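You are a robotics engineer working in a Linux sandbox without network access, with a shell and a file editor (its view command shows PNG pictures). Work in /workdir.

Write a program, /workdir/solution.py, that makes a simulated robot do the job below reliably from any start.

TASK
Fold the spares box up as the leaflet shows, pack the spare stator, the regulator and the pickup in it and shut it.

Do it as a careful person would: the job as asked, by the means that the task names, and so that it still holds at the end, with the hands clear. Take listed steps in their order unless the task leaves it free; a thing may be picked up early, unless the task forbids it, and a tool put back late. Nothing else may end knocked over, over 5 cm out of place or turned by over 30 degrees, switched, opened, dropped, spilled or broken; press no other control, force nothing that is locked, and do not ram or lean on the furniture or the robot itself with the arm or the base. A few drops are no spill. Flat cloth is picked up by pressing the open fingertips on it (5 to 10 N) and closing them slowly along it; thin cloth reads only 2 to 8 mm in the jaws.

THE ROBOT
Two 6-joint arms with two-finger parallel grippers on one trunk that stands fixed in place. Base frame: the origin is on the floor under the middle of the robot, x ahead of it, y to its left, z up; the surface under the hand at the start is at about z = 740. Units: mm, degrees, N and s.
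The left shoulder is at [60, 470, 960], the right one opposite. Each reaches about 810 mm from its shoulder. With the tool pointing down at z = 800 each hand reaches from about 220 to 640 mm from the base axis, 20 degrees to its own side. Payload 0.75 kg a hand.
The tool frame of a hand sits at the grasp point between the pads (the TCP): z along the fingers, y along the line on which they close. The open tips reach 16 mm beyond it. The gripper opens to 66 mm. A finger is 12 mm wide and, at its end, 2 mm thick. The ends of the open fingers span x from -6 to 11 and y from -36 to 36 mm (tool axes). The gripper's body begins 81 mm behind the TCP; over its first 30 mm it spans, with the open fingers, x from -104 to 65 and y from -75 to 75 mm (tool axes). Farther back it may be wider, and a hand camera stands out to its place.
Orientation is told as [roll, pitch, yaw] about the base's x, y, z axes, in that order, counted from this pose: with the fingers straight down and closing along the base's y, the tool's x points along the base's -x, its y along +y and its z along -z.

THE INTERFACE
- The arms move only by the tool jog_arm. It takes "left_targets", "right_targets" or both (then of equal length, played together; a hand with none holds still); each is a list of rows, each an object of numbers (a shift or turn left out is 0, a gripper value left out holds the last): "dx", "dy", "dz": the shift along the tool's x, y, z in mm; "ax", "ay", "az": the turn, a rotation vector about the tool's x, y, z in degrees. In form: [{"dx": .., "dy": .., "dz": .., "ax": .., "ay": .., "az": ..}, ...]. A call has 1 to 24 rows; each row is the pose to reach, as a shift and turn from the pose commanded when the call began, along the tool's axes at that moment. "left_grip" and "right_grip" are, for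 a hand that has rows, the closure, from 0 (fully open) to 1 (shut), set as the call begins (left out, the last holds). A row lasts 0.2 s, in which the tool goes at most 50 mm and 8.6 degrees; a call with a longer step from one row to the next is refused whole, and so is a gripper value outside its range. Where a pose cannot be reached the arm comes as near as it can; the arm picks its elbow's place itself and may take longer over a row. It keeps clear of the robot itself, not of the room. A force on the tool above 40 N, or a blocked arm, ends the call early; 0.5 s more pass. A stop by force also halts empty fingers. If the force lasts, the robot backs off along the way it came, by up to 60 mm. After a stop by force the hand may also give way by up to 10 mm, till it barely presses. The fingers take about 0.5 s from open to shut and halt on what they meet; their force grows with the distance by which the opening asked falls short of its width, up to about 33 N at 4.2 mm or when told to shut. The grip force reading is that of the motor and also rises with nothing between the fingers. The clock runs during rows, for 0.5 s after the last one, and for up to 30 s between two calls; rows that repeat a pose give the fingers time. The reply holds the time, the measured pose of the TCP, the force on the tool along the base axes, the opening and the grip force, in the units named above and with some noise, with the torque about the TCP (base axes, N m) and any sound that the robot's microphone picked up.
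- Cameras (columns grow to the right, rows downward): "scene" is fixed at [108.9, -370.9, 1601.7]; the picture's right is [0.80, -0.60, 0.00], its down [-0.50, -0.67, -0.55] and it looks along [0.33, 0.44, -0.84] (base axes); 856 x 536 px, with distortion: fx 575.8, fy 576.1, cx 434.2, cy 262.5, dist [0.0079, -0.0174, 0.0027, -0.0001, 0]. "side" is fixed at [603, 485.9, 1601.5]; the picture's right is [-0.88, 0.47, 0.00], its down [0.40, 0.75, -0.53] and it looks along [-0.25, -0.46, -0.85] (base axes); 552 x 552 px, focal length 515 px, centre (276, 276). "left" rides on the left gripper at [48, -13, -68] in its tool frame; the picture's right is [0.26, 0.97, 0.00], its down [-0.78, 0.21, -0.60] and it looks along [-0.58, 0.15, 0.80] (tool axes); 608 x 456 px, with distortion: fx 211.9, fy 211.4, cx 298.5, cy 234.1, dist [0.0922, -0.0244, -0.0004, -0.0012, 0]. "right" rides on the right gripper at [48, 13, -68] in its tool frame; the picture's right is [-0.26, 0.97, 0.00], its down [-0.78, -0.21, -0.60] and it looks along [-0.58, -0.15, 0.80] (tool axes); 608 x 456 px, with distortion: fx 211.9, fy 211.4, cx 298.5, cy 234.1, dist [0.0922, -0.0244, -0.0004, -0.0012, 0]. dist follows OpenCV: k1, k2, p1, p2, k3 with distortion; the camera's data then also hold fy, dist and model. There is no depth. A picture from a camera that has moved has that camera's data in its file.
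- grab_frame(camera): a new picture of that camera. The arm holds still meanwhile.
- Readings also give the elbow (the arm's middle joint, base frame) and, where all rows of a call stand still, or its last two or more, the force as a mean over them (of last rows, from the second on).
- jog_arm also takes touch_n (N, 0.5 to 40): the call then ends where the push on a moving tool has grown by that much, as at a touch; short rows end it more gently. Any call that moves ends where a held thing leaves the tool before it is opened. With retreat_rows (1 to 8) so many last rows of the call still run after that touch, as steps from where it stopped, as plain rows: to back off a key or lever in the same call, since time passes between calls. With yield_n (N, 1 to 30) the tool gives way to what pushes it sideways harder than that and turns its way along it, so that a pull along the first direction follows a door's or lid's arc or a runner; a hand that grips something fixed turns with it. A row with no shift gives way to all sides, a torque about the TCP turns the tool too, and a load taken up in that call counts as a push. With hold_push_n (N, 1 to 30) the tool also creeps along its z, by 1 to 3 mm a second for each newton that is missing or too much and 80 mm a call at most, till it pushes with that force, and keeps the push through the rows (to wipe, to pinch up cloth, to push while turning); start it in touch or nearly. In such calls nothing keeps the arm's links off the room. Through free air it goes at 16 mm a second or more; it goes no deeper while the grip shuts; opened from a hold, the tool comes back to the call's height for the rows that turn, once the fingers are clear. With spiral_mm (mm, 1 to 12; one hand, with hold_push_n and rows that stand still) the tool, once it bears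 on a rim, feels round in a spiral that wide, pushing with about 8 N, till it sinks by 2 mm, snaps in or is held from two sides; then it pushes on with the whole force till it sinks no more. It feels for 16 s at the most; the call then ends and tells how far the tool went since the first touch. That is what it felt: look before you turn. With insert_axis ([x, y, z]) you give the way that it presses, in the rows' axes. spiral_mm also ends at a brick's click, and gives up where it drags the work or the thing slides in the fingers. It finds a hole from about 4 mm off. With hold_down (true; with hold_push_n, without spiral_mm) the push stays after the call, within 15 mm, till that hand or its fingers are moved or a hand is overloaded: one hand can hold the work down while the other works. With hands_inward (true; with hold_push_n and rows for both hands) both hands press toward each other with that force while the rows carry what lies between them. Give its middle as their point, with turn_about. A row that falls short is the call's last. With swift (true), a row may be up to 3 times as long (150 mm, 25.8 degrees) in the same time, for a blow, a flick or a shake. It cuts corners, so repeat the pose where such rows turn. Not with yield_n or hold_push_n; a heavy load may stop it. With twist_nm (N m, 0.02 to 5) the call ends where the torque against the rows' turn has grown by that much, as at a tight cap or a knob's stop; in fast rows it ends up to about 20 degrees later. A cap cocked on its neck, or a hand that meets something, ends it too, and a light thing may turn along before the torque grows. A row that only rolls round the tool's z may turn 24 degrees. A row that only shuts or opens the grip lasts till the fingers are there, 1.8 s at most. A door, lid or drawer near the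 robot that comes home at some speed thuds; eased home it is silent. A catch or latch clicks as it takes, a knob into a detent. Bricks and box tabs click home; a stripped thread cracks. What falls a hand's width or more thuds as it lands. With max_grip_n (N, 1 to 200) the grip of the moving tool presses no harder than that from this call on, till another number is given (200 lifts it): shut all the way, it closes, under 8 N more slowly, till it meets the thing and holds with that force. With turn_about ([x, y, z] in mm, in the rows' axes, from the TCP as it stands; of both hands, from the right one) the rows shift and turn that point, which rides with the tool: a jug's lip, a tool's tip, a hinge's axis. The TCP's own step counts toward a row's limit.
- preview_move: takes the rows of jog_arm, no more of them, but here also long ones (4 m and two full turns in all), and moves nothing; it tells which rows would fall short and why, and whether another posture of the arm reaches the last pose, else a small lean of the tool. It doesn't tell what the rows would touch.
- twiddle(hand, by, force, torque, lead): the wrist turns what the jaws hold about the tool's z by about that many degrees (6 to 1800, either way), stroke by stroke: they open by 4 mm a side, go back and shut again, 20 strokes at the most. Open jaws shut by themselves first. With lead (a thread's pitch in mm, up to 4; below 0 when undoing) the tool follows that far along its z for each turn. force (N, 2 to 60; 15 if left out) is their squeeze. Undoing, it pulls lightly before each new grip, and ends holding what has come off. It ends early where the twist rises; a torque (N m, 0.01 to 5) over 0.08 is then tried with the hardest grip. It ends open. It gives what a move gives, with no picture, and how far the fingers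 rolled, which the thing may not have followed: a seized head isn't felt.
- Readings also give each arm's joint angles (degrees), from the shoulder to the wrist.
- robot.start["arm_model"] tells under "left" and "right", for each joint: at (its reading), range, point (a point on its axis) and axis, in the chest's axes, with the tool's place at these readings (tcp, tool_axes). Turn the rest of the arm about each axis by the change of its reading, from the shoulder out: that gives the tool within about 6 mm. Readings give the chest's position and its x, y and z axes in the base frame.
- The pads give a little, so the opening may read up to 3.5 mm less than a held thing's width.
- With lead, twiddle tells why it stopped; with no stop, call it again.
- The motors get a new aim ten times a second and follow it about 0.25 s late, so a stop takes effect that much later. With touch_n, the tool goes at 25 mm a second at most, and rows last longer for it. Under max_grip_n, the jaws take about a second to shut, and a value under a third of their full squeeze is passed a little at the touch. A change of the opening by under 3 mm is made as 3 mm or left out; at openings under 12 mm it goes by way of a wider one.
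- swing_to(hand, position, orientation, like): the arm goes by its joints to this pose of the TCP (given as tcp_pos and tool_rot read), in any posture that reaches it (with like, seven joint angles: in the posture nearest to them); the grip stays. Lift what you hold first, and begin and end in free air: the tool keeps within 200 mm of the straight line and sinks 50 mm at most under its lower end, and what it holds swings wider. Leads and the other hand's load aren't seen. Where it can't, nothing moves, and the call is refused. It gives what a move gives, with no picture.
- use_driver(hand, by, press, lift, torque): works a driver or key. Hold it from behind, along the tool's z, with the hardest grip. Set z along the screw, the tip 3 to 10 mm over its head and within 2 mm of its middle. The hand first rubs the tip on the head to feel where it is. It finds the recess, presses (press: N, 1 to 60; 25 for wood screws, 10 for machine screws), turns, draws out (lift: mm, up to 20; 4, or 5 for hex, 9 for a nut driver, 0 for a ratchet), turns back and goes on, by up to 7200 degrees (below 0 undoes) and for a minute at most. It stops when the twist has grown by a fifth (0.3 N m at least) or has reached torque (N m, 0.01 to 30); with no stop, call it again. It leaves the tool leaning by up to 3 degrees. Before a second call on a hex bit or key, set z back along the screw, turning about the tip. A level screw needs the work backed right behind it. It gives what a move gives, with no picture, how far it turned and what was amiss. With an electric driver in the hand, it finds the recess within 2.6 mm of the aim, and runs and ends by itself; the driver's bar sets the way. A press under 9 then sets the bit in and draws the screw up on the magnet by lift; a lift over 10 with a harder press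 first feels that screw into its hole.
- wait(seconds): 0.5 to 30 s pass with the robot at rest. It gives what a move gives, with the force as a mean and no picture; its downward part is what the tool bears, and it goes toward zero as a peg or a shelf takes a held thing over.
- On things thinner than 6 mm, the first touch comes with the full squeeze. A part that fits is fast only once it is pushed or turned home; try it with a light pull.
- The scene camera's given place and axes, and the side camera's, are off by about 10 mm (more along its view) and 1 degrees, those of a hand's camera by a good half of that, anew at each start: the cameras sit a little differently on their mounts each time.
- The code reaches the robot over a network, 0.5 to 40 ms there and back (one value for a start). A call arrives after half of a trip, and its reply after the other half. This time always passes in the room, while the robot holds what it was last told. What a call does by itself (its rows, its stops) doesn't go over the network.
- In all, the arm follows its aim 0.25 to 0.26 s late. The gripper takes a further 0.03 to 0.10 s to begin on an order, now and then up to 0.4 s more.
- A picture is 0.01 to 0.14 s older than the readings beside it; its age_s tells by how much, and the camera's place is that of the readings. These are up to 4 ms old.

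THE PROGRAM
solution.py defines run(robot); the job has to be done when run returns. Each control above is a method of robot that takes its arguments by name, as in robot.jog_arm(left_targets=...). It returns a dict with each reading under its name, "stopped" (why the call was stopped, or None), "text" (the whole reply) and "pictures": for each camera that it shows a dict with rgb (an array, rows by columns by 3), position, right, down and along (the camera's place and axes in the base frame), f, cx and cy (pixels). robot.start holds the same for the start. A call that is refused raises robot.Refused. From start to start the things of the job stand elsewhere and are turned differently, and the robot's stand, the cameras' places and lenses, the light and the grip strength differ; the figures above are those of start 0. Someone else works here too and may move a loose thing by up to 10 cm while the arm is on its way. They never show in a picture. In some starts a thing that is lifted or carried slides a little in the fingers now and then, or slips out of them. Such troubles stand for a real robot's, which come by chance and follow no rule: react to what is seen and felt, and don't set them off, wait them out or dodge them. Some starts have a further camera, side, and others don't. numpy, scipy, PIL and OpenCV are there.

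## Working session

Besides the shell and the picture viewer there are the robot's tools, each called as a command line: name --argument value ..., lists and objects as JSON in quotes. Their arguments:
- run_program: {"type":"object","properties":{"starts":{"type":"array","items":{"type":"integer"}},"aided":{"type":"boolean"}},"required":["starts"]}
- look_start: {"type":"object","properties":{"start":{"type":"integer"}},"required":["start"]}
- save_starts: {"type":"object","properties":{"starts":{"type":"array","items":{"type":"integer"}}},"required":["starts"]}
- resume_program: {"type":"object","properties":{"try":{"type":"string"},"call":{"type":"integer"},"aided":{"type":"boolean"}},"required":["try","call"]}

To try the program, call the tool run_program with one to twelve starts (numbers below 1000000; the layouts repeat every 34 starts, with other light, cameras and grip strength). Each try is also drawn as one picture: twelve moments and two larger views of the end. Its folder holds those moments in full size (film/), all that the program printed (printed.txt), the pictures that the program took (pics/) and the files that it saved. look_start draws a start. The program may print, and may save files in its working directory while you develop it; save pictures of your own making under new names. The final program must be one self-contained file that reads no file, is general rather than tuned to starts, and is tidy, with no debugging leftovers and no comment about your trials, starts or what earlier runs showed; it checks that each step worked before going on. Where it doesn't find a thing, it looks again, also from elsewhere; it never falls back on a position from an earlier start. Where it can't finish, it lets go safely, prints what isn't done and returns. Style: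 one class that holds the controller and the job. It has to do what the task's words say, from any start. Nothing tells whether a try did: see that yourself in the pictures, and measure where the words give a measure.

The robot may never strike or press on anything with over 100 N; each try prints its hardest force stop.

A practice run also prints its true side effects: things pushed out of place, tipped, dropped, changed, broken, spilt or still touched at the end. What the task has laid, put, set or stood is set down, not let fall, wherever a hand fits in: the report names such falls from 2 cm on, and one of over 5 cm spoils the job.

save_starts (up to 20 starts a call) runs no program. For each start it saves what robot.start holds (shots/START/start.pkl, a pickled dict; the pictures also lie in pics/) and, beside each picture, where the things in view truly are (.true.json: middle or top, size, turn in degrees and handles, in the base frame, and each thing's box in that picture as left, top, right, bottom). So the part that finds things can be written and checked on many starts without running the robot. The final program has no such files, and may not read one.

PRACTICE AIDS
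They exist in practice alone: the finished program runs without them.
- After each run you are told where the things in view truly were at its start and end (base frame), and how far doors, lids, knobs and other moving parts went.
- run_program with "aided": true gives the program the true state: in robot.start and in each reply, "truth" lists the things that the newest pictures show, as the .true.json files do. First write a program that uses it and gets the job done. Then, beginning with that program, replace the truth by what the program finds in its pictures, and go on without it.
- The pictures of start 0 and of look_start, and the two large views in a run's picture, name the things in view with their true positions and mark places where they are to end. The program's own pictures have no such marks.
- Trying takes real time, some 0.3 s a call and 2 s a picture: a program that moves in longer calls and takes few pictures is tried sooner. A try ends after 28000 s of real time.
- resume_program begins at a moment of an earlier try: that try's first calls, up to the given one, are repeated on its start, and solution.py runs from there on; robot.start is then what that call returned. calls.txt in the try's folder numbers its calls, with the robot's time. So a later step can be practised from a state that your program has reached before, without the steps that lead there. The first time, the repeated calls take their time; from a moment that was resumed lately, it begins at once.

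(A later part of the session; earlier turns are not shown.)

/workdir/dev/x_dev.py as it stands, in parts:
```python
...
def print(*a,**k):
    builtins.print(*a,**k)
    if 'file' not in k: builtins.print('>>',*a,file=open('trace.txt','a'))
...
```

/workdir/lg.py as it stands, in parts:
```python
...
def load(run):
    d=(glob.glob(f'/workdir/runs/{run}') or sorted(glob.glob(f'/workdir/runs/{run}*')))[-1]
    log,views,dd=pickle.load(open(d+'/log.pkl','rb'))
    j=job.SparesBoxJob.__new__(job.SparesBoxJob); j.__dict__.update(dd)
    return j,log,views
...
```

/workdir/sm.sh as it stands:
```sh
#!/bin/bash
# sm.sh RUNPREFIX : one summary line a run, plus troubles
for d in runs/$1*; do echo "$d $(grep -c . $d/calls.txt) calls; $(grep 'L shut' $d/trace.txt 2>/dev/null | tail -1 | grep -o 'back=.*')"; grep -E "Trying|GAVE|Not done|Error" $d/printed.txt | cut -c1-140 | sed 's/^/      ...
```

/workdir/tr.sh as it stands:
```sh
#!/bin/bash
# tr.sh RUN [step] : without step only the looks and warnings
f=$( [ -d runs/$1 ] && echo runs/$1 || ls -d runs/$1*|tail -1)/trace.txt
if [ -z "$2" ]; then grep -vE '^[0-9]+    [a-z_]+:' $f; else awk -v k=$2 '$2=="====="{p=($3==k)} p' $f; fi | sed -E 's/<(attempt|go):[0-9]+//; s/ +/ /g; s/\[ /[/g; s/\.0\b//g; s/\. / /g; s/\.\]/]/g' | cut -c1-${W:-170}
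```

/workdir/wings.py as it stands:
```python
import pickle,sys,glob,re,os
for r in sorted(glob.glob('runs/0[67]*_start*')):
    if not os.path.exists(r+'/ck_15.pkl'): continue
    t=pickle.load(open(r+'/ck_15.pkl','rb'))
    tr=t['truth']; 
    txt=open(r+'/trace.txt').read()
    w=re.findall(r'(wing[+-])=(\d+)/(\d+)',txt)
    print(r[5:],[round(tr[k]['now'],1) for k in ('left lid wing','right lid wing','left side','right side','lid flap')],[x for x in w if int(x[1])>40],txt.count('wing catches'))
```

run_program --starts '[63,65,66,94,70,73,75,79]' --aided true

```text
start 63: the program ran to its end; ended at 1108 s after 810 calls; force stops 1, the hardest at 40 N; side effects: kit box front is still touched; picture: runs/078_start63/film.png
truly, at the start (base frame, mm): spares box middle [328.0, 116.0, 741.0], turned 19.0 degrees; spare stator middle [325.0, -299.0, 753.0], turned -151.0 degrees; spares box inside top [328.0, 118.0, 743.0], turned 19.0 degrees; regulator middle [359.0, -182.0, 751.0], turned -76.0 degrees; pickup middle [484.0, -172.0, 750.0], turned -163.0 degrees; spares box left side middle [213.0, 77.0, 741.0], turned to 0.0 degrees (shut 90.0, open 0.0); spares box left front ear middle [246.0, -20.0, 741.0], turned to -0.0 degrees (shut 90.0, open 0.0); spares box front wall middle [361.0, 20.0, 741.0], turned to -0.0 degrees (shut 90.0, open 0.0); spares box inner wall middle [380.0, -35.0, 741.0], turned to -0.0 degrees (shut 90.0, open 0.0); spares box left back ear middle [180.0, 173.0, 741.0], turned to 0.0 degrees (shut 90.0, open 0.0); spares box wall top middle [371.0, -8.0, 741.0], turned to -0.0 degrees (shut 90.0, open 0.0); spares box back wall middle [295.0, 213.0, 741.0], turned to -0.0 degrees (shut 90.0, open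 0.0); spares box right side middle [444.0, 156.0, 741.0], turned to 0.0 degrees (shut 90.0, open 0.0); spares box right front ear middle [477.0, 59.0, 741.0], turned to -0.0 degrees (shut 90.0, open 0.0); spares box right back ear middle [411.0, 252.0, 741.0], turned to 0.0 degrees (shut 90.0, open 0.0); spares box left lid wing middle [157.0, 272.0, 741.0], turned to 0.0 degrees (shut 90.0, open 0.0)
truly, at the end (base frame, mm): spares box middle [402.0, -119.0, 741.0], turned -2.0 degrees; spare stator middle [362.0, -109.0, 756.0], turned -152.0 degrees; spares box inside top [402.0, -118.0, 743.0], turned -2.0 degrees; regulator middle [448.0, -99.0, 754.0], turned -92.0 degrees; pickup middle [445.0, -151.0, 753.0], turned 178.0 degrees; spares box wall top middle [400.0, -193.0, 793.0], turned to 81.3 degrees (shut 90.0, open 0.0); spares box front wall middle [400.0, -196.0, 767.0], turned to 89.5 degrees (shut 90.0, open 0.0); spares box inner wall middle [400.0, -189.0, 768.0], turned to 97.8 degrees (shut 90.0, open 0.0); spares box lid middle [407.0, 66.0, 797.0], turned to -9.1 degrees (shut 90.0, open 0.0); spares box left lid wing middle [315.0, 64.0, 816.0], turned to 90.3 degrees (shut 90.0, open 0.0); spares box lid flap middle [409.0, 132.0, 846.0], turned to 67.4 degrees (shut 90.0, open 0.0); spares box right side middle [499.0, -122.0, 767.0], turned to 89.7 degrees (shut 90.0, open 0.0); spares box left side middle [306.0, -117.0, 767.0], turned to 89.8 degrees (shut 90.0, open 0.0); spares box back wall middle [405.0, -21.0, 755.0], turned to 32.1 degrees (shut 90.0, open 0.0); spares box right lid wing middle [499.0, 59.0, 816.0], turned to 90.1 degrees (shut 90.0, open 0.0); spares box left back ear middle [336.0, -44.0, 767.0], turned to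 88.6 degrees (shut 90.0, open 0.0)
truly, parts that move: spares box left side turns from 90 (shut) to 0 (open) degrees: 0 at the start, 0 to 161.9 on the way, 89.8 at the end; spares box left front ear turns from 90 (shut) to 0 (open) degrees: -0 at the start, -78.9 to 163.9 on the way, 89.6 at the end; spares box front wall turns from 90 (shut) to 0 (open) degrees: -0 at the start, -2.5 to 90.6 on the way, 89.5 at the end; spares box inner wall turns from 90 (shut) to 0 (open) degrees: -0 at the start, -0.1 to 109.5 on the way, 97.8 at the end; spares box left back ear turns from 90 (shut) to 0 (open) degrees: 0 at the start, -78.9 to 163.3 on the way, 88.6 at the end; spares box wall top turns from 90 (shut) to 0 (open) degrees: -0 at the start, -0.6 to 98.5 on the way, 81.3 at the end; spares box back wall turns from 90 (shut) to 0 (open) degrees: -0 at the start, -3.7 to 79.9 on the way, 32.1 at the end; spares box right side turns from 90 (shut) to 0 (open) degrees: 0 at the start, 0 to 161.1 on the way, 89.7 at the end
Trying to raise the back wall: stopped in row 10 (left hand): the force on the tool passed its limit at 40 N (the readings are from after the stop); the commanded pose is now the measured one.
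Trying to shut the box: the box isn't seen where it was.
Trying to shut the box: the box isn't seen where it was.
Trying to shut the box: the box isn't seen where it was.
Trying to shut the box: the box isn't seen where it was.
GAVE UP 19 enough 810

start 65: the program ran to its end; ended at 1016 s after 712 calls; force stops 0; side effects: none; picture: runs/078_start65/film.png
truly, at the start (base frame, mm): spares box middle [402.0, 1.0, 741.0], turned -8.0 degrees; spare stator middle [501.0, -254.0, 753.0], turned 130.0 degrees; spares box inside top [402.0, 3.0, 743.0], turned -8.0 degrees; regulator middle [375.0, -245.0, 751.0], turned -80.0 degrees; pickup middle [308.0, -364.0, 750.0], turned -131.0 degrees; spares box left side middle [281.0, 18.0, 741.0], turned to 0.0 degrees (shut 90.0, open 0.0); spares box left back ear middle [295.0, 119.0, 741.0], turned to 0.0 degrees (shut 90.0, open 0.0); spares box left front ear middle [266.0, -83.0, 741.0], turned to -0.0 degrees (shut 90.0, open 0.0); spares box back wall middle [416.0, 102.0, 741.0], turned to -0.0 degrees (shut 90.0, open 0.0); spares box front wall middle [387.0, -100.0, 741.0], turned to -0.0 degrees (shut 90.0, open 0.0); spares box left lid wing middle [320.0, 217.0, 741.0], turned to 0.0 degrees (shut 90.0, open 0.0); spares box wall top middle [383.0, -129.0, 741.0], turned to -0.0 degrees (shut 90.0, open 0.0); spares box inner wall middle [379.0, -157.0, 741.0], turned to -0.0 degrees (shut 90.0, open 0.0); spares box lid middle [430.0, 198.0, 741.0], turned to 0.0 degrees (shut 90.0, open 0.0); spares box right front ear middle [508.0, -118.0, 741.0], turned to -0.0 degrees (shut 90.0, open 0.0); spares box right side middle [523.0, -16.0, 741.0], turned to 0.0 degrees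 (shut 90.0, open 0.0)
truly, at the end (base frame, mm): spares box middle [385.0, -86.0, 741.0], turned 2.0 degrees; spares box inside top [385.0, -84.0, 743.0], turned 2.0 degrees; spares box wall top middle [387.0, -159.0, 793.0], turned to 80.6 degrees (shut 90.0, open 0.0); spares box front wall middle [387.0, -163.0, 767.0], turned to 89.5 degrees (shut 90.0, open 0.0); spares box inner wall middle [387.0, -156.0, 769.0], turned to 98.5 degrees (shut 90.0, open 0.0); spares box lid flap middle [387.0, -151.0, 771.0], turned to 87.0 degrees (shut 90.0, open 0.0); spares box lid middle [385.0, -79.0, 792.0], turned to 92.7 degrees (shut 90.0, open 0.0); spares box left lid wing middle [292.0, -85.0, 773.0], turned to 88.1 degrees (shut 90.0, open 0.0); spares box left side middle [288.0, -89.0, 767.0], turned to 89.9 degrees (shut 90.0, open 0.0); spares box right lid wing middle [477.0, -79.0, 773.0], turned to 89.6 degrees (shut 90.0, open 0.0); spares box right side middle [482.0, -83.0, 767.0], turned to 89.8 degrees (shut 90.0, open 0.0); spares box back wall middle [383.0, -8.0, 767.0], turned to 87.5 degrees (shut 90.0, open 0.0); leaflet middle [679.0, 42.0, 873.0], turned -97.0 degrees; nozzle middle [410.0, -695.0, 764.0], turned 90.0 degrees; nozzle cap middle [326.0, -704.0, 757.0], turned 93.0 degrees
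truly, parts that move: spares box left side turns from 90 (shut) to 0 (open) degrees: 0 at the start, 0 to 161.8 on the way, 89.9 at the end; spares box left back ear turns from 90 (shut) to 0 (open) degrees: 0 at the start, -78.9 to 163.4 on the way, 89.5 at the end; spares box left front ear turns from 90 (shut) to 0 (open) degrees: -0 at the start, -78.9 to 162.8 on the way, 89.6 at the end; spares box back wall turns from 90 (shut) to 0 (open) degrees: -0 at the start, -1.9 to 90.5 on the way, 87.5 at the end; spares box front wall turns from 90 (shut) to 0 (open) degrees: -0 at the start, -2.2 to 90.6 on the way, 89.5 at the end; spares box left lid wing turns from 90 (shut) to 0 (open) degrees: 0 at the start, 0 to 170.4 on the way, 88.1 at the end; spares box wall top turns from 90 (shut) to 0 (open) degrees: -0 at the start, -0.6 to 98.5 on the way, 80.6 at the end; spares box inner wall turns from 90 (shut) to 0 (open) degrees: -0 at the start, -0.4 to 105.8 on the way, 98.5 at the end
DONE 712

start 66: the program ran to its end; ended at 962 s after 673 calls; force stops 0; side effects: none; picture: runs/078_start66/film.png
truly, at the start (base frame, mm): spares box middle [305.0, 21.0, 741.0], turned 2.0 degrees; spare stator middle [473.0, -271.0, 753.0], turned 83.0 degrees; spares box inside top [305.0, 23.0, 743.0], turned 2.0 degrees; regulator middle [317.0, -230.0, 751.0], turned 177.0 degrees; pickup middle [316.0, -378.0, 750.0], turned -56.0 degrees; spares box front wall middle [309.0, -81.0, 741.0], turned to -0.0 degrees (shut 90.0, open 0.0); spares box wall top middle [311.0, -110.0, 741.0], turned to -0.0 degrees (shut 90.0, open 0.0); spares box left side middle [183.0, 16.0, 741.0], turned to 0.0 degrees (shut 90.0, open 0.0);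 spares box left front ear middle [187.0, -86.0, 741.0], turned to -0.0 degrees (shut 90.0, open 0.0); spares box inner wall middle [312.0, -138.0, 741.0], turned to -0.0 degrees (shut 90.0, open 0.0); spares box back wall middle [301.0, 123.0, 741.0], turned to -0.0 degrees (shut 90.0, open 0.0); spares box right side middle [427.0, 26.0, 741.0], turned to 0.0 degrees (shut 90.0, open 0.0); spares box right front ear middle [431.0, -76.0, 741.0], turned to -0.0 degrees (shut 90.0, open 0.0); spares box left back ear middle [179.0, 118.0, 741.0], turned to 0.0 degrees (shut 90.0, open 0.0); spares box right back ear middle [423.0, 128.0, 741.0], turned to 0.0 degrees (shut 90.0, open 0.0); spares box lid middle [297.0, 220.0, 741.0], turned to 0.0 degrees (shut 90.0, open 0.0)
truly, at the end (base frame, mm): spares box middle [379.0, -82.0, 741.0], turned 2.0 degrees; spares box inside top [379.0, -81.0, 743.0], turned 2.0 degrees; spares box wall top middle [382.0, -156.0, 793.0], turned to 80.5 degrees (shut 90.0, open 0.0); spares box front wall middle [382.0, -159.0, 767.0], turned to 89.5 degrees (shut 90.0, open 0.0); spares box inner wall middle [382.0, -152.0, 769.0], turned to 98.6 degrees (shut 90.0, open 0.0); spares box lid flap middle [382.0, -147.0, 773.0], turned to 87.6 degrees (shut 90.0, open 0.0); spares box lid middle [379.0, -75.0, 793.0], turned to 92.0 degrees (shut 90.0, open 0.0); spares box left lid wing middle [287.0, -82.0, 774.0], turned to 88.1 degrees (shut 90.0, open 0.0); spares box left side middle [283.0, -86.0, 767.0], turned to 90.2 degrees (shut 90.0, open 0.0); spares box right lid wing middle [471.0, -75.0, 774.0], turned to 89.2 degrees (shut 90.0, open 0.0); spares box right side middle [476.0, -79.0, 767.0], turned to 89.8 degrees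 (shut 90.0, open 0.0); spares box back wall middle [376.0, -5.0, 767.0], turned to 87.5 degrees (shut 90.0, open 0.0); leaflet middle [620.0, 28.0, 873.0], turned -90.0 degrees; nozzle middle [360.0, -695.0, 764.0], turned 90.0 degrees
truly, parts that move: spares box front wall turns from 90 (shut) to 0 (open) degrees: -0 at the start, -2.2 to 90.6 on the way, 89.5 at the end; spares box wall top turns from 90 (shut) to 0 (open) degrees: -0 at the start, -0.6 to 98.5 on the way, 80.5 at the end; spares box left side turns from 90 (shut) to 0 (open) degrees: 0 at the start, 0 to 161.9 on the way, 90.2 at the end; spares box left front ear turns from 90 (shut) to 0 (open) degrees: -0 at the start, -78.9 to 164.5 on the way, 89.6 at the end; spares box inner wall turns from 90 (shut) to 0 (open) degrees: -0 at the start, -0 to 108.7 on the way, 98.6 at the end; spares box back wall turns from 90 (shut) to 0 (open) degrees: -0 at the start, -4.3 to 90.5 on the way, 87.5 at the end; spares box right side turns from 90 (shut) to 0 (open) degrees: 0 at the start, 0 to 161.1 on the way, 89.8 at the end; spares box right front ear turns from 90 (shut) to 0 (open) degrees: -0 at the start, -78.2 to 161.7 on the way, 89.6 at the end
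DONE 673

start 94: the program ran to its end; ended at 1044 s after 735 calls; force stops 0; side effects: none; picture: runs/078_start94/film.png
truly, at the start (base frame, mm): spares box middle [379.0, 133.0, 741.0], turned -2.0 degrees; spare stator middle [486.0, -184.0, 753.0], turned -84.0 degrees; spares box inside top [379.0, 135.0, 743.0], turned -2.0 degrees; regulator middle [385.0, -225.0, 751.0], turned 98.0 degrees; pickup middle [379.0, -114.0, 750.0], turned -70.0 degrees; spares box inner wall middle [373.0, -26.0, 741.0], turned to -0.0 degrees (shut 90.0, open 0.0); spares box front wall middle [376.0, 31.0, 741.0], turned to -0.0 degrees (shut 90.0, open 0.0); spares box wall top middle [375.0, 2.0, 741.0], turned to -0.0 degrees (shut 90.0, open 0.0); spares box left side middle [257.0, 138.0, 741.0], turned to 0.0 degrees (shut 90.0, open 0.0); spares box left front ear middle [254.0, 35.0, 741.0], turned to -0.0 degrees (shut 90.0, open 0.0); spares box back wall middle [383.0, 235.0, 741.0], turned to -0.0 degrees (shut 90.0, open 0.0); spares box right side middle [501.0, 129.0, 741.0], turned to 0.0 degrees (shut 90.0, open 0.0); spares box right front ear middle [498.0, 26.0, 741.0], turned to -0.0 degrees (shut 90.0, open 0.0); spares box left back ear middle [261.0, 239.0, 741.0], turned to 0.0 degrees (shut 90.0, open 0.0); spares box right back ear middle [505.0, 230.0, 741.0], turned to 0.0 degrees (shut 90.0, open 0.0); spares box lid middle [387.0, 332.0, 741.0], turned to 0.0 degrees (shut 90.0, open 0.0)
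truly, at the end (base frame, mm): spares box middle [389.0, -93.0, 741.0], turned 2.0 degrees; spares box inside top [389.0, -91.0, 743.0], turned 2.0 degrees; spares box wall top middle [391.0, -166.0, 793.0], turned to 79.4 degrees (shut 90.0, open 0.0); spares box front wall middle [391.0, -169.0, 767.0], turned to 89.5 degrees (shut 90.0, open 0.0); spares box lid flap middle [391.0, -158.0, 774.0], turned to 88.0 degrees (shut 90.0, open 0.0); spares box inner wall middle [391.0, -162.0, 769.0], turned to 99.6 degrees (shut 90.0, open 0.0); spares box lid middle [389.0, -85.0, 794.0], turned to 91.6 degrees (shut 90.0, open 0.0); spares box left lid wing middle [296.0, -91.0, 774.0], turned to 88.0 degrees (shut 90.0, open 0.0); spares box left side middle [293.0, -95.0, 767.0], turned to 89.5 degrees (shut 90.0, open 0.0); spares box right lid wing middle [481.0, -86.0, 774.0], turned to 89.1 degrees (shut 90.0, open 0.0); spares box right side middle [486.0, -90.0, 767.0], turned to 90.1 degrees (shut 90.0, open 0.0); spares box back wall middle [387.0, -15.0, 767.0], turned to 87.4 degrees (shut 90.0, open 0.0); nozzle cap middle [376.0, -604.0, 757.0], turned 93.0 degrees; nozzle cap middle [310.0, -604.0, 757.0], turned 90.0 degrees; nozzle middle [460.0, -595.0, 764.0], turned 90.0 degrees; nozzle middle [460.0, -645.0, 764.0], turned 90.0 degrees
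truly, parts that move: spares box inner wall turns from 90 (shut) to 0 (open) degrees: -0 at the start, -0 to 110.6 on the way, 99.6 at the end; spares box front wall turns from 90 (shut) to 0 (open) degrees: -0 at the start, -3.3 to 90.6 on the way, 89.5 at the end; spares box wall top turns from 90 (shut) to 0 (open) degrees: -0 at the start, -0.6 to 98.6 on the way, 79.4 at the end; spares box left side turns from 90 (shut) to 0 (open) degrees: 0 at the start, 0 to 160.6 on the way, 89.5 at the end; spares box left front ear turns from 90 (shut) to 0 (open) degrees: -0 at the start, -76.5 to 163.3 on the way, 89.6 at the end; spares box back wall turns from 90 (shut) to 0 (open) degrees: -0 at the start, -3.3 to 90.5 on the way, 87.4 at the end; spares box right side turns from 90 (shut) to 0 (open) degrees: 0 at the start, 0 to 161.4 on the way, 90.1 at the end; spares box right front ear turns from 90 (shut) to 0 (open) degrees: -0 at the start, -78.8 to 162.9 on the way, 89.6 at the end
DONE 735

start 70: the program ran to its end; ended at 1083 s after 756 calls; force stops 0; side effects: none; picture: runs/078_start70/film.png
truly, at the start (base frame, mm): spares box middle [358.0, 72.0, 741.0], turned -13.0 degrees; spare stator middle [469.0, -204.0, 753.0], turned 8.0 degrees; spares box inside top [359.0, 74.0, 743.0], turned -13.0 degrees; regulator middle [348.0, -162.0, 751.0], turned -26.0 degrees; pickup middle [269.0, -272.0, 750.0], turned 32.0 degrees; spares box back wall middle [381.0, 172.0, 741.0], turned to -0.0 degrees (shut 90.0, open 0.0); spares box left side middle [239.0, 100.0, 741.0], turned to 0.0 degrees (shut 90.0, open 0.0); spares box left back ear middle [262.0, 199.0, 741.0], turned to 0.0 degrees (shut 90.0, open 0.0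); spares box front wall middle [335.0, -27.0, 741.0], turned to -0.0 degrees (shut 90.0, open 0.0); spares box right side middle [477.0, 45.0, 741.0], turned to 0.0 degrees (shut 90.0, open 0.0); spares box left front ear middle [216.0, 0.0, 741.0], turned to -0.0 degrees (shut 90.0, open 0.0); spares box wall top middle [329.0, -56.0, 741.0], turned to -0.0 degrees (shut 90.0, open 0.0); spares box right back ear middle [500.0, 144.0, 741.0], turned to 0.0 degrees (shut 90.0, open 0.0); spares box lid middle [403.0, 266.0, 741.0], turned to 0.0 degrees (shut 90.0, open 0.0); spares box left lid wing middle [295.0, 295.0, 741.0], turned to 0.0 degrees (shut 90.0, open 0.0); spares box inner wall middle [322.0, -83.0, 741.0], turned to -0.0 degrees (shut 90.0, open 0.0)
truly, at the end (base frame, mm): spares box middle [393.0, -82.0, 741.0], turned 1.0 degrees; spares box inside top [393.0, -81.0, 743.0], turned 1.0 degrees; spares box wall top middle [394.0, -156.0, 793.0], turned to 79.4 degrees (shut 90.0, open 0.0); spares box front wall middle [394.0, -159.0, 767.0], turned to 89.5 degrees (shut 90.0, open 0.0); spares box inner wall middle [394.0, -152.0, 769.0], turned to 99.6 degrees (shut 90.0, open 0.0); spares box lid flap middle [394.0, -148.0, 771.0], turned to 87.2 degrees (shut 90.0, open 0.0); spares box lid middle [393.0, -75.0, 792.0], turned to 92.5 degrees (shut 90.0, open 0.0); spares box left lid wing middle [301.0, -80.0, 773.0], turned to 89.1 degrees (shut 90.0, open 0.0); spares box left side middle [296.0, -84.0, 767.0], turned to 89.9 degrees (shut 90.0, open 0.0); spares box right lid wing middle [485.0, -77.0, 773.0], turned to 89.9 degrees (shut 90.0, open 0.0); spares box right side middle [490.0, -81.0, 767.0], turned to 89.9 degrees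 (shut 90.0, open 0.0); spares box back wall middle [392.0, -5.0, 767.0], turned to 87.5 degrees (shut 90.0, open 0.0); leaflet middle [659.0, 111.0, 873.0], turned -86.0 degrees; nozzle middle [410.0, -645.0, 764.0], turned 90.0 degrees; nozzle cap middle [326.0, -654.0, 757.0], turned 93.0 degrees; nozzle cap middle [260.0, -654.0, 757.0], turned 90.0 degrees
truly, parts that move: spares box back wall turns from 90 (shut) to 0 (open) degrees: -0 at the start, -1.9 to 90.5 on the way, 87.5 at the end; spares box left side turns from 90 (shut) to 0 (open) degrees: 0 at the start, 0 to 161.5 on the way, 89.9 at the end; spares box left back ear turns from 90 (shut) to 0 (open) degrees: 0 at the start, -78.9 to 172 on the way, 89.8 at the end; spares box front wall turns from 90 (shut) to 0 (open) degrees: -0 at the start, -3.4 to 90.6 on the way, 89.5 at the end; spares box right side turns from 90 (shut) to 0 (open) degrees: 0 at the start, 0 to 161.5 on the way, 89.9 at the end; spares box left front ear turns from 90 (shut) to 0 (open) degrees: -0 at the start, -78.9 to 162.2 on the way, 89.6 at the end; spares box wall top turns from 90 (shut) to 0 (open) degrees: -0 at the start, -0.5 to 98.4 on the way, 79.4 at the end; spares box right back ear turns from 90 (shut) to 0 (open) degrees: 0 at the start, -78.8 to 164.2 on the way, 89.5 at the end
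DONE 756

start 73: the program ran to its end; ended at 1014 s after 706 calls; force stops 0; side effects: none; picture: runs/078_start73/film.png
truly, at the start (base frame, mm): spares box middle [319.0, 71.0, 741.0], turned 8.0 degrees; spare stator middle [540.0, -284.0, 753.0], turned 108.0 degrees; spares box inside top [318.0, 73.0, 743.0], turned 8.0 degrees; regulator middle [420.0, -217.0, 751.0], turned -24.0 degrees; pickup middle [379.0, -342.0, 750.0], turned 74.0 degrees; spares box front wall middle [332.0, -31.0, 741.0], turned to -0.0 degrees (shut 90.0, open 0.0); spares box right side middle [440.0, 87.0, 741.0], turned to 0.0 degrees (shut 90.0, open 0.0); spares box back wall middle [305.0, 172.0, 741.0], turned to -0.0 degrees (shut 90.0, open 0.0); spares box wall top middle [336.0, -59.0, 741.0], turned to -0.0 degrees (shut 90.0, open 0.0); spares box right front ear middle [453.0, -15.0, 741.0], turned to -0.0 degrees (shut 90.0, open 0.0); spares box left side middle [198.0, 55.0, 741.0], turned to -0.0 degrees (shut 90.0, open 0.0); spares box right back ear middle [426.0, 188.0, 741.0], turned to 0.0 degrees (shut 90.0, open 0.0); spares box inner wall middle [340.0, -87.0, 741.0], turned to -0.0 degrees (shut 90.0, open 0.0); spares box left front ear middle [211.0, -47.0, 741.0], turned to -0.0 degrees (shut 90.0, open 0.0); spares box left back ear middle [184.0, 156.0, 741.0], turned to 0.0 degrees (shut 90.0, open 0.0); spares box lid middle [292.0, 268.0, 741.0], turned to 0.0 degrees (shut 90.0, open 0.0)
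truly, at the end (base frame, mm): spares box middle [397.0, -86.0, 741.0], turned 4.0 degrees; spares box inside top [397.0, -85.0, 743.0], turned 4.0 degrees; spares box wall top middle [402.0, -160.0, 793.0], turned to 79.1 degrees (shut 90.0, open 0.0); spares box front wall middle [402.0, -163.0, 767.0], turned to 89.5 degrees (shut 90.0, open 0.0); spares box lid flap middle [401.0, -151.0, 773.0], turned to 87.7 degrees (shut 90.0, open 0.0); spares box inner wall middle [401.0, -156.0, 769.0], turned to 99.9 degrees (shut 90.0, open 0.0); spares box lid middle [396.0, -79.0, 793.0], turned to 91.9 degrees (shut 90.0, open 0.0); spares box left lid wing middle [304.0, -88.0, 774.0], turned to 88.0 degrees (shut 90.0, open 0.0); spares box left side middle [301.0, -92.0, 767.0], turned to 90.0 degrees (shut 90.0, open 0.0); spares box right lid wing middle [489.0, -77.0, 774.0], turned to 88.6 degrees (shut 90.0, open 0.0); spares box right side middle [493.0, -80.0, 767.0], turned to 89.9 degrees (shut 90.0, open 0.0); spares box back wall middle [392.0, -9.0, 767.0], turned to 87.5 degrees (shut 90.0, open 0.0); nozzle middle [410.0, -645.0, 764.0], turned 90.0 degrees; leaflet middle [723.0, 219.0, 873.0], turned -89.0 degrees; nozzle cap middle [326.0, -654.0, 757.0], turned 93.0 degrees; primer bottle middle [495.0, -675.0, 785.0], turned -90.0 degrees
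truly, parts that move: spares box front wall turns from 90 (shut) to 0 (open) degrees: -0 at the start, -2.3 to 90.6 on the way, 89.5 at the end; spares box right side turns from 90 (shut) to 0 (open) degrees: 0 at the start, 0 to 161.2 on the way, 89.9 at the end; spares box back wall turns from 90 (shut) to 0 (open) degrees: -0 at the start, -2.2 to 90.5 on the way, 87.5 at the end; spares box wall top turns from 90 (shut) to 0 (open) degrees: -0 at the start, -0.5 to 98.4 on the way, 79.1 at the end; spares box right front ear turns from 90 (shut) to 0 (open) degrees: -0 at the start, -78.6 to 162.6 on the way, 89.6 at the end; spares box left side turns from 90 (shut) to 0 (open) degrees: -0 at the start, -0 to 162 on the way, 90 at the end; spares box right back ear turns from 90 (shut) to 0 (open) degrees: 0 at the start, -78.6 to 165.2 on the way, 89.4 at the end; spares box inner wall turns from 90 (shut) to 0 (open) degrees: -0 at the start, -0 to 111.7 on the way, 99.9 at the end
DONE 706

start 75: the program ran to its end; ended at 1176 s after 830 calls; force stops 0; side effects: none; picture: runs/078_start75/film.png
truly, at the start (base frame, mm): spares box middle [334.0, 145.0, 741.0], turned -15.0 degrees; spare stator middle [537.0, -98.0, 753.0], turned 32.0 degrees; spares box inside top [334.0, 146.0, 743.0], turned -15.0 degrees; regulator middle [285.0, -112.0, 751.0], turned 88.0 degrees; pickup middle [372.0, -123.0, 750.0], turned -140.0 degrees; spares box inner wall middle [294.0, -10.0, 741.0], turned to -0.0 degrees (shut 90.0, open 0.0); spares box wall top middle [301.0, 18.0, 741.0], turned to -0.0 degrees (shut 90.0, open 0.0); spares box back wall middle [359.0, 244.0, 741.0], turned to -0.0 degrees (shut 90.0, open 0.0);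 spares box left side middle [215.0, 175.0, 741.0], turned to 0.0 degrees (shut 90.0, open 0.0); spares box front wall middle [308.0, 46.0, 741.0], turned to -0.0 degrees (shut 90.0, open 0.0); spares box right front ear middle [426.0, 15.0, 741.0], turned to -0.0 degrees (shut 90.0, open 0.0); spares box left back ear middle [241.0, 274.0, 741.0], turned to 0.0 degrees (shut 90.0, open 0.0); spares box right side middle [452.0, 114.0, 741.0], turned to 0.0 degrees (shut 90.0, open 0.0); spares box left front ear middle [190.0, 76.0, 741.0], turned to -0.0 degrees (shut 90.0, open 0.0); spares box right back ear middle [477.0, 213.0, 741.0], turned to 0.0 degrees (shut 90.0, open 0.0); spares box lid middle [384.0, 338.0, 741.0], turned to 0.0 degrees (shut 90.0, open 0.0)
truly, at the end (base frame, mm): spares box middle [395.0, -85.0, 741.0], turned 2.0 degrees; spares box inside top [394.0, -83.0, 743.0], turned 2.0 degrees; spares box wall top middle [398.0, -158.0, 793.0], turned to 80.0 degrees (shut 90.0, open 0.0); spares box front wall middle [398.0, -162.0, 767.0], turned to 89.5 degrees (shut 90.0, open 0.0); spares box inner wall middle [398.0, -155.0, 769.0], turned to 99.0 degrees (shut 90.0, open 0.0); spares box lid flap middle [397.0, -150.0, 770.0], turned to 86.8 degrees (shut 90.0, open 0.0); spares box lid middle [394.0, -78.0, 792.0], turned to 92.9 degrees (shut 90.0, open 0.0); spares box left lid wing middle [302.0, -85.0, 772.0], turned to 88.0 degrees (shut 90.0, open 0.0); spares box left side middle [298.0, -89.0, 767.0], turned to 89.7 degrees (shut 90.0, open 0.0); nozzle middle [410.0, -545.0, 764.0], turned 90.0 degrees; nozzle cap middle [326.0, -554.0, 757.0], turned 93.0 degrees; spares box right lid wing middle [486.0, -77.0, 772.0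], turned to 89.4 degrees (shut 90.0, open 0.0); spares box right side middle [491.0, -81.0, 767.0], turned to 89.7 degrees (shut 90.0, open 0.0); nozzle cap middle [260.0, -554.0, 757.0], turned 90.0 degrees; leaflet middle [674.0, 287.0, 873.0], turned -78.0 degrees; spares box back wall middle [391.0, -7.0, 767.0], turned to 87.5 degrees (shut 90.0, open 0.0)
truly, parts that move: spares box inner wall turns from 90 (shut) to 0 (open) degrees: -0 at the start, -0 to 109.2 on the way, 99 at the end; spares box wall top turns from 90 (shut) to 0 (open) degrees: -0 at the start, -0.6 to 98.5 on the way, 80 at the end; spares box back wall turns from 90 (shut) to 0 (open) degrees: -0 at the start, -4 to 90.5 on the way, 87.5 at the end; spares box left side turns from 90 (shut) to 0 (open) degrees: 0 at the start, 0 to 161.3 on the way, 89.7 at the end; spares box front wall turns from 90 (shut) to 0 (open) degrees: -0 at the start, -4.5 to 90.6 on the way, 89.5 at the end; spares box right front ear turns from 90 (shut) to 0 (open) degrees: -0 at the start, -78.1 to 162.8 on the way, 89.6 at the end; spares box left back ear turns from 90 (shut) to 0 (open) degrees: 0 at the start, -78.9 to 164.8 on the way, 89.5 at the end; spares box right side turns from 90 (shut) to 0 (open) degrees: 0 at the start, 0 to 161 on the way, 89.7 at the end
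Trying to move the pickup out of the way: the jaws missed the pickup.
Trying to move the pickup out of the way: the pickup isn't where it was.
DONE 830

start 79: the program ran to its end; ended at 1073 s after 749 calls; force stops 0; side effects: none; picture: runs/078_start79/film.png
truly, at the start (base frame, mm): spares box middle [296.0, 103.0, 741.0], turned 24.0 degrees; spare stator middle [420.0, -255.0, 753.0], turned 58.0 degrees; spares box inside top [295.0, 105.0, 743.0], turned 24.0 degrees; regulator middle [300.0, -158.0, 751.0], turned -111.0 degrees; pickup middle [383.0, -144.0, 750.0], turned 157.0 degrees; spares box front wall middle [337.0, 10.0, 741.0], turned to -0.0 degrees (shut 90.0, open 0.0); spares box left side middle [184.0, 53.0, 741.0], turned to 0.0 degrees (shut 90.0, open 0.0); spares box back wall middle [254.0, 196.0, 741.0], turned to -0.0 degrees (shut 90.0, open 0.0); spares box wall top middle [349.0, -17.0, 741.0], turned to -0.0 degrees (shut 90.0, open 0.0); spares box left front ear middle [226.0, -40.0, 741.0], turned to -0.0 degrees (shut 90.0, open 0.0); spares box right side middle [407.0, 153.0, 741.0], turned to 0.0 degrees (shut 90.0, open 0.0); spares box inner wall middle [361.0, -42.0, 741.0], turned to -0.0 degrees (shut 90.0, open 0.0); spares box right front ear middle [449.0, 60.0, 741.0], turned to -0.0 degrees (shut 90.0, open 0.0); spares box right back ear middle [365.0, 246.0, 741.0], turned to 0.0 degrees (shut 90.0, open 0.0); spares box lid middle [214.0, 285.0, 741.0], turned to -0.0 degrees (shut 90.0, open 0.0); leaflet middle [612.0, 139.0, 873.0], turned -87.0 degrees
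truly, at the end (base frame, mm): spares box middle [403.0, -83.0, 741.0], turned 3.0 degrees; spares box inside top [403.0, -81.0, 743.0], turned 3.0 degrees; spares box wall top middle [407.0, -157.0, 793.0], turned to 80.2 degrees (shut 90.0, open 0.0); spares box front wall middle [407.0, -160.0, 767.0], turned to 89.5 degrees (shut 90.0, open 0.0); spares box inner wall middle [406.0, -153.0, 769.0], turned to 98.9 degrees (shut 90.0, open 0.0); spares box lid flap middle [406.0, -148.0, 772.0], turned to 87.6 degrees (shut 90.0, open 0.0); spares box lid middle [403.0, -76.0, 793.0], turned to 92.1 degrees (shut 90.0, open 0.0); spares box left lid wing middle [311.0, -84.0, 774.0], turned to 88.9 degrees (shut 90.0, open 0.0); spares box left side middle [307.0, -88.0, 767.0], turned to 89.7 degrees (shut 90.0, open 0.0); spares box right lid wing middle [495.0, -75.0, 774.0], turned to 90.1 degrees (shut 90.0, open 0.0); spares box right side middle [500.0, -79.0, 767.0], turned to 89.8 degrees (shut 90.0, open 0.0); leaflet middle [620.0, 139.0, 873.0], turned -89.0 degrees; spares box back wall middle [399.0, -5.0, 767.0], turned to 87.5 degrees (shut 90.0, open 0.0); nozzle middle [360.0, -645.0, 764.0], turned 90.0 degrees; primer bottle middle [445.0, -675.0, 785.0], turned -90.0 degrees; nozzle middle [360.0, -695.0, 764.0], turned 90.0 degrees
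truly, parts that move: spares box front wall turns from 90 (shut) to 0 (open) degrees: -0 at the start, -5.2 to 90.6 on the way, 89.5 at the end; spares box left side turns from 90 (shut) to 0 (open) degrees: 0 at the start, 0 to 161 on the way, 89.7 at the end; spares box back wall turns from 90 (shut) to 0 (open) degrees: -0 at the start, -4.9 to 90.6 on the way, 87.5 at the end; spares box wall top turns from 90 (shut) to 0 (open) degrees: -0 at the start, -0.6 to 98.4 on the way, 80.2 at the end; spares box left front ear turns from 90 (shut) to 0 (open) degrees: -0 at the start, -78 to 163.9 on the way, 89.6 at the end; spares box right side turns from 90 (shut) to 0 (open) degrees: 0 at the start, 0 to 161.4 on the way, 89.8 at the end; spares box inner wall turns from 90 (shut) to 0 (open) degrees: -0 at the start, -0 to 108.5 on the way, 98.9 at the end; spares box right front ear turns from 90 (shut) to 0 (open) degrees: -0 at the start, -78.8 to 164.1 on the way, 89.6 at the end
DONE 749
```

```bash
cd /workdir; ./sm.sh 078 | cut -c1-200; W=180 ./tr.sh 078_start63 15
```

```text
runs/078_start63 810 calls; 
     Trying to raise the back wall: stopped in row 10 (left hand): the force on the tool passed its limit at 40 N (the readings are from after th
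     Trying to shut the box: the box isn't seen where it was.
     Trying to shut the box: the box isn't seen where it was.
     Trying to shut the box: the box isn't seen where it was.
     Trying to shut the box: the box isn't seen where it was.
     GAVE UP 19 enough 810
805 ! approach:322<close_lid:1441 ['left'] {'table': -1}
runs/078_start65 712 calls; back=90/88 lid=90/93
runs/078_start66 673 calls; back=88/88 lid=90/92
runs/078_start70 756 calls; back=90/88 lid=92/92
runs/078_start73 706 calls; back=88/88 lid=96/92
runs/078_start75 830 calls; back=87/88 lid=93/93
     Trying to move the pickup out of the way: the jaws missed the pickup.
     Trying to move the pickup out of the way: the pickup isn't where it was.
runs/078_start79 749 calls; back=88/88 lid=91/92
208 ! approach:322<raise_flap:1050 ['left'] {'plat': -2}
210 ! settle:343<raise_flap:1052 ['left'] {'plat': -2}
211 ! settle:343<raise_flap:1052 ['left'] {'plat': -2}
212 ! settle:343<raise_flap:1052 ['left'] {'plat': -2}
runs/078_start94 735 calls; back=87/87 lid=90/92
543 ===== 15 raise the back wall () 740.1 30:28
550 L hold:957<fold_back:1600 2 265 0.8 [397.7 -86.1 2.9] [392, -85] 3 
551 touch_down:928<hold:958 r tip [0 -2.8 11.5] miss [-0 0.7 0.5] F [1 -0 2] w 0
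552 touch_down:931<hold:958 r tip [-0.7 -4.6 2.5] miss [0.7 2.5 1.5] F [-3 -3 7] w 0
553 touch_down:931<hold:958 r tip [0.4 -3.2 2.4] miss [-0.5 1.2 -2.4] F [-6 -4 11] w 0
554 bear:941<hold:959 r tip [0.5 -3.1 2.4] miss [-0.1 -0.2 -0 ] F [-0 1 12] w 0
555 bear:941<fold_back:1601 r tip [0.6 -3 2.2] miss [-0.1 -0.2 0.2] F [1 -4 21] w 0
560 L start_flap:1011<fold_back:1603 2 78 0.52 [398.9 -84.4 3.2] [393, -83] 3 
561 touch_down:928<start_flap:1012 l tip [0.5 245.6 17.3] miss [-0.5 0.2 1.4] F [-2 1 1] w 65.5
562 touch_down:931<start_flap:1012 l tip [0.2 246.2 10.2] miss [-0.2 -0.4 0.5] F [-1 3 6] w 65.8
563 start_flap:1017<fold_back:1603 l tip [-0.3 239.8 10.9] miss [0.2 0.9 -0.5] F [-3 13 6] w 66.1
564 start_flap:1021<fold_back:1603 l tip [-0.3 239.6 10.9] miss [0.2 1.1 -0.5] F [-3 13 5] w 66.1
566 start_flap:1024<fold_back:1603 l tip [-9.7 167 129.2] miss [9.7 5 6 ] F [-2 5 0] w 65.8
567 start_flap:1026<fold_back:1603 l tip [0.9 245.6 137.4] miss [-0.9 0.1 -1.4] F [2 -3 -0] w 65.5
572 L fold_back:1605 4 645 0.74 [399.3 -85.3 3.2] [393, -83] 3 back=6/7 lid=-1/-2
573 bear:941<fold_back:1601 r tip [-1 -3.8 2.1] miss [-0 -0.2 -0 ] F [-2 -4 22] w 0
577 L start_flap:1011<fold_back:1603 2 81 0.57 [399.2 -84.7 3.1] [393, -83] 3 
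578 touch_down:928<start_flap:1012 l tip [-0.8 246.3 17.8] miss [0.8 -0.6 0.8] F [-2 2 1] w 65.5
579 touch_down:931<start_flap:1012 l tip [-1.7 247.1 10.2] miss [1.7 -1.3 0.4] F [-3 5 8] w 65.8
580 start_flap:1017<fold_back:1603 l tip [-9.2 231.1 10.9] miss [9.1 9.6 -0.4] F [-4 9 6] w 66.1
581 start_flap:1021<fold_back:1603 l tip [-9 231.1 10.9] miss [9 9.7 -0.4] F [-4 9 5] w 66.1
583 start_flap:1024<fold_back:1603 l tip [-10.3 166.9 129 ] miss [10.2 5 6.3] F [-3 5 0] w 65.8
584 start_flap:1026<fold_back:1603 l tip [-1 246 136.1] miss [0.9 -0.3 -0.1] F [2 -3 -1] w 65.5
589 L fold_back:1605 4 634 0.74 [399.5 -85.1 3.2] [393, -83] 3 back=9/10 lid=-0/-2
590 bear:941<fold_back:1601 r tip [-0.9 -3.7 2 ] miss [-0.1 -0.2 -0 ] F [-1 -3 24] w 0
594 raise_back:1224<fold_back:1607 l tip [-1.7 108.9 119.4] miss [1.6 -0.7 1.3] F [-2 4 1] w 0
595 # ['stops so far: 1, the hardest at 40 N', 'stopped in row 10 (left hand): the force on the tool passed its limit at 40 N (the readings are from after the stop); the commanded 
>> Trying to raise the back wall: stopped in row 10 (left hand): the force on the tool passed its limit at 40 N (the readings are from after the stop); the commanded pose is now th
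595 LETGO None
596 let_go:1646<let_go:1783 l tip [3.8 147.4 150.3] miss [-0.4 1.4 -8.1] F [2 -3 -2] w 0
599 let_go:1646<let_go:1783 r tip [2.1 -20.6 74.7] miss [-2.6 -4.2 -9.6] F [3 1 -2] w 0
606 L search:897<relocate:920 4 631 0.63 [400.8 -85.6 2.7] [395, -83] 3 back=24/31 lid=2/-8
606 L search:897<relocate:920 4 679 0.68 [400.9 -85.9 2.8] [395, -83] 3 back=29/31 lid=-5/-8
```

```bash
cd /workdir; cat > leaf.py <<'E'
import pickle,sys,glob
for r in sorted(sum((glob.glob(f'runs/{a}*') for a in sys.argv[1:]),[])):
    log,views,job=pickle.load(open(r+'/log.pkl','rb'))
    last=None; out=[]
    for n,w,st,cov,tr,wd in views:
        if 'leaflet' in tr:
            cur=(*tr['leaflet']['centre'][:2],tr['leaflet']['yaw'])
            if cur!=last: out.append((n,cur))
            last=cur
    print(r,out)
E
python3 leaf.py 078 076; python3 wings.py | tail -8
```

```text
runs/076_start53 [(500, (668.0, 217.0, -85.0))]
runs/076_start55 [(489, (699.0, 155.0, -88.0))]
runs/076_start56 []
runs/076_start57 [(560, (772.0, 131.0, -88.0))]
runs/076_start58 []
runs/076_start59 []
runs/076_start60 []
runs/076_start61 [(444, (693.0, 198.0, -99.0))]
runs/078_start63 [(116, (647.0, 120.0, -81.0))]
runs/078_start65 [(458, (679.0, 42.0, -97.0))]
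runs/078_start66 [(16, (620.0, 28.0, -90.0))]
runs/078_start70 [(474, (659.0, 111.0, -86.0))]
runs/078_start73 [(702, (723.0, 219.0, -89.0))]
runs/078_start75 [(34, (674.0, 287.0, -78.0))]
runs/078_start79 [(5, (612.0, 139.0, -87.0)), (294, (615.0, 139.0, -88.0)), (345, (620.0, 139.0, -89.0))]
runs/078_start94 []
078_start63 [90.4, 90.2, 90.0, 89.9, 67.1] [('wing+', '92', '90'), ('wing-', '90', '90')] 0
078_start65 [88.9, 90.4, 89.9, 89.9, 66.4] [('wing+', '90', '90'), ('wing-', '88', '89')] 0
078_start66 [88.4, 90.3, 90.2, 89.9, 68.9] [('wing+', '90', '90'), ('wing-', '89', '88')] 0
078_start70 [90.0, 90.8, 90.0, 89.9, 66.2] [('wing+', '91', '91'), ('wing-', '90', '90')] 0
078_start73 [88.8, 90.2, 90.0, 89.9, 67.5] [('wing+', '91', '90'), ('wing-', '88', '89')] 0
078_start75 [88.5, 90.6, 89.8, 89.8, 67.6] [('wing+', '89', '91'), ('wing-', '88', '88')] 0
078_start79 [89.0, 90.2, 88.7, 89.9, 69.1] [('wing+', '91', '90'), ('wing-', '89', '89')] 0
078_start94 [88.0, 90.3, 89.4, 90.2, 68.0] [('wing+', '90', '90'), ('wing-', '89', '88')] 0
```

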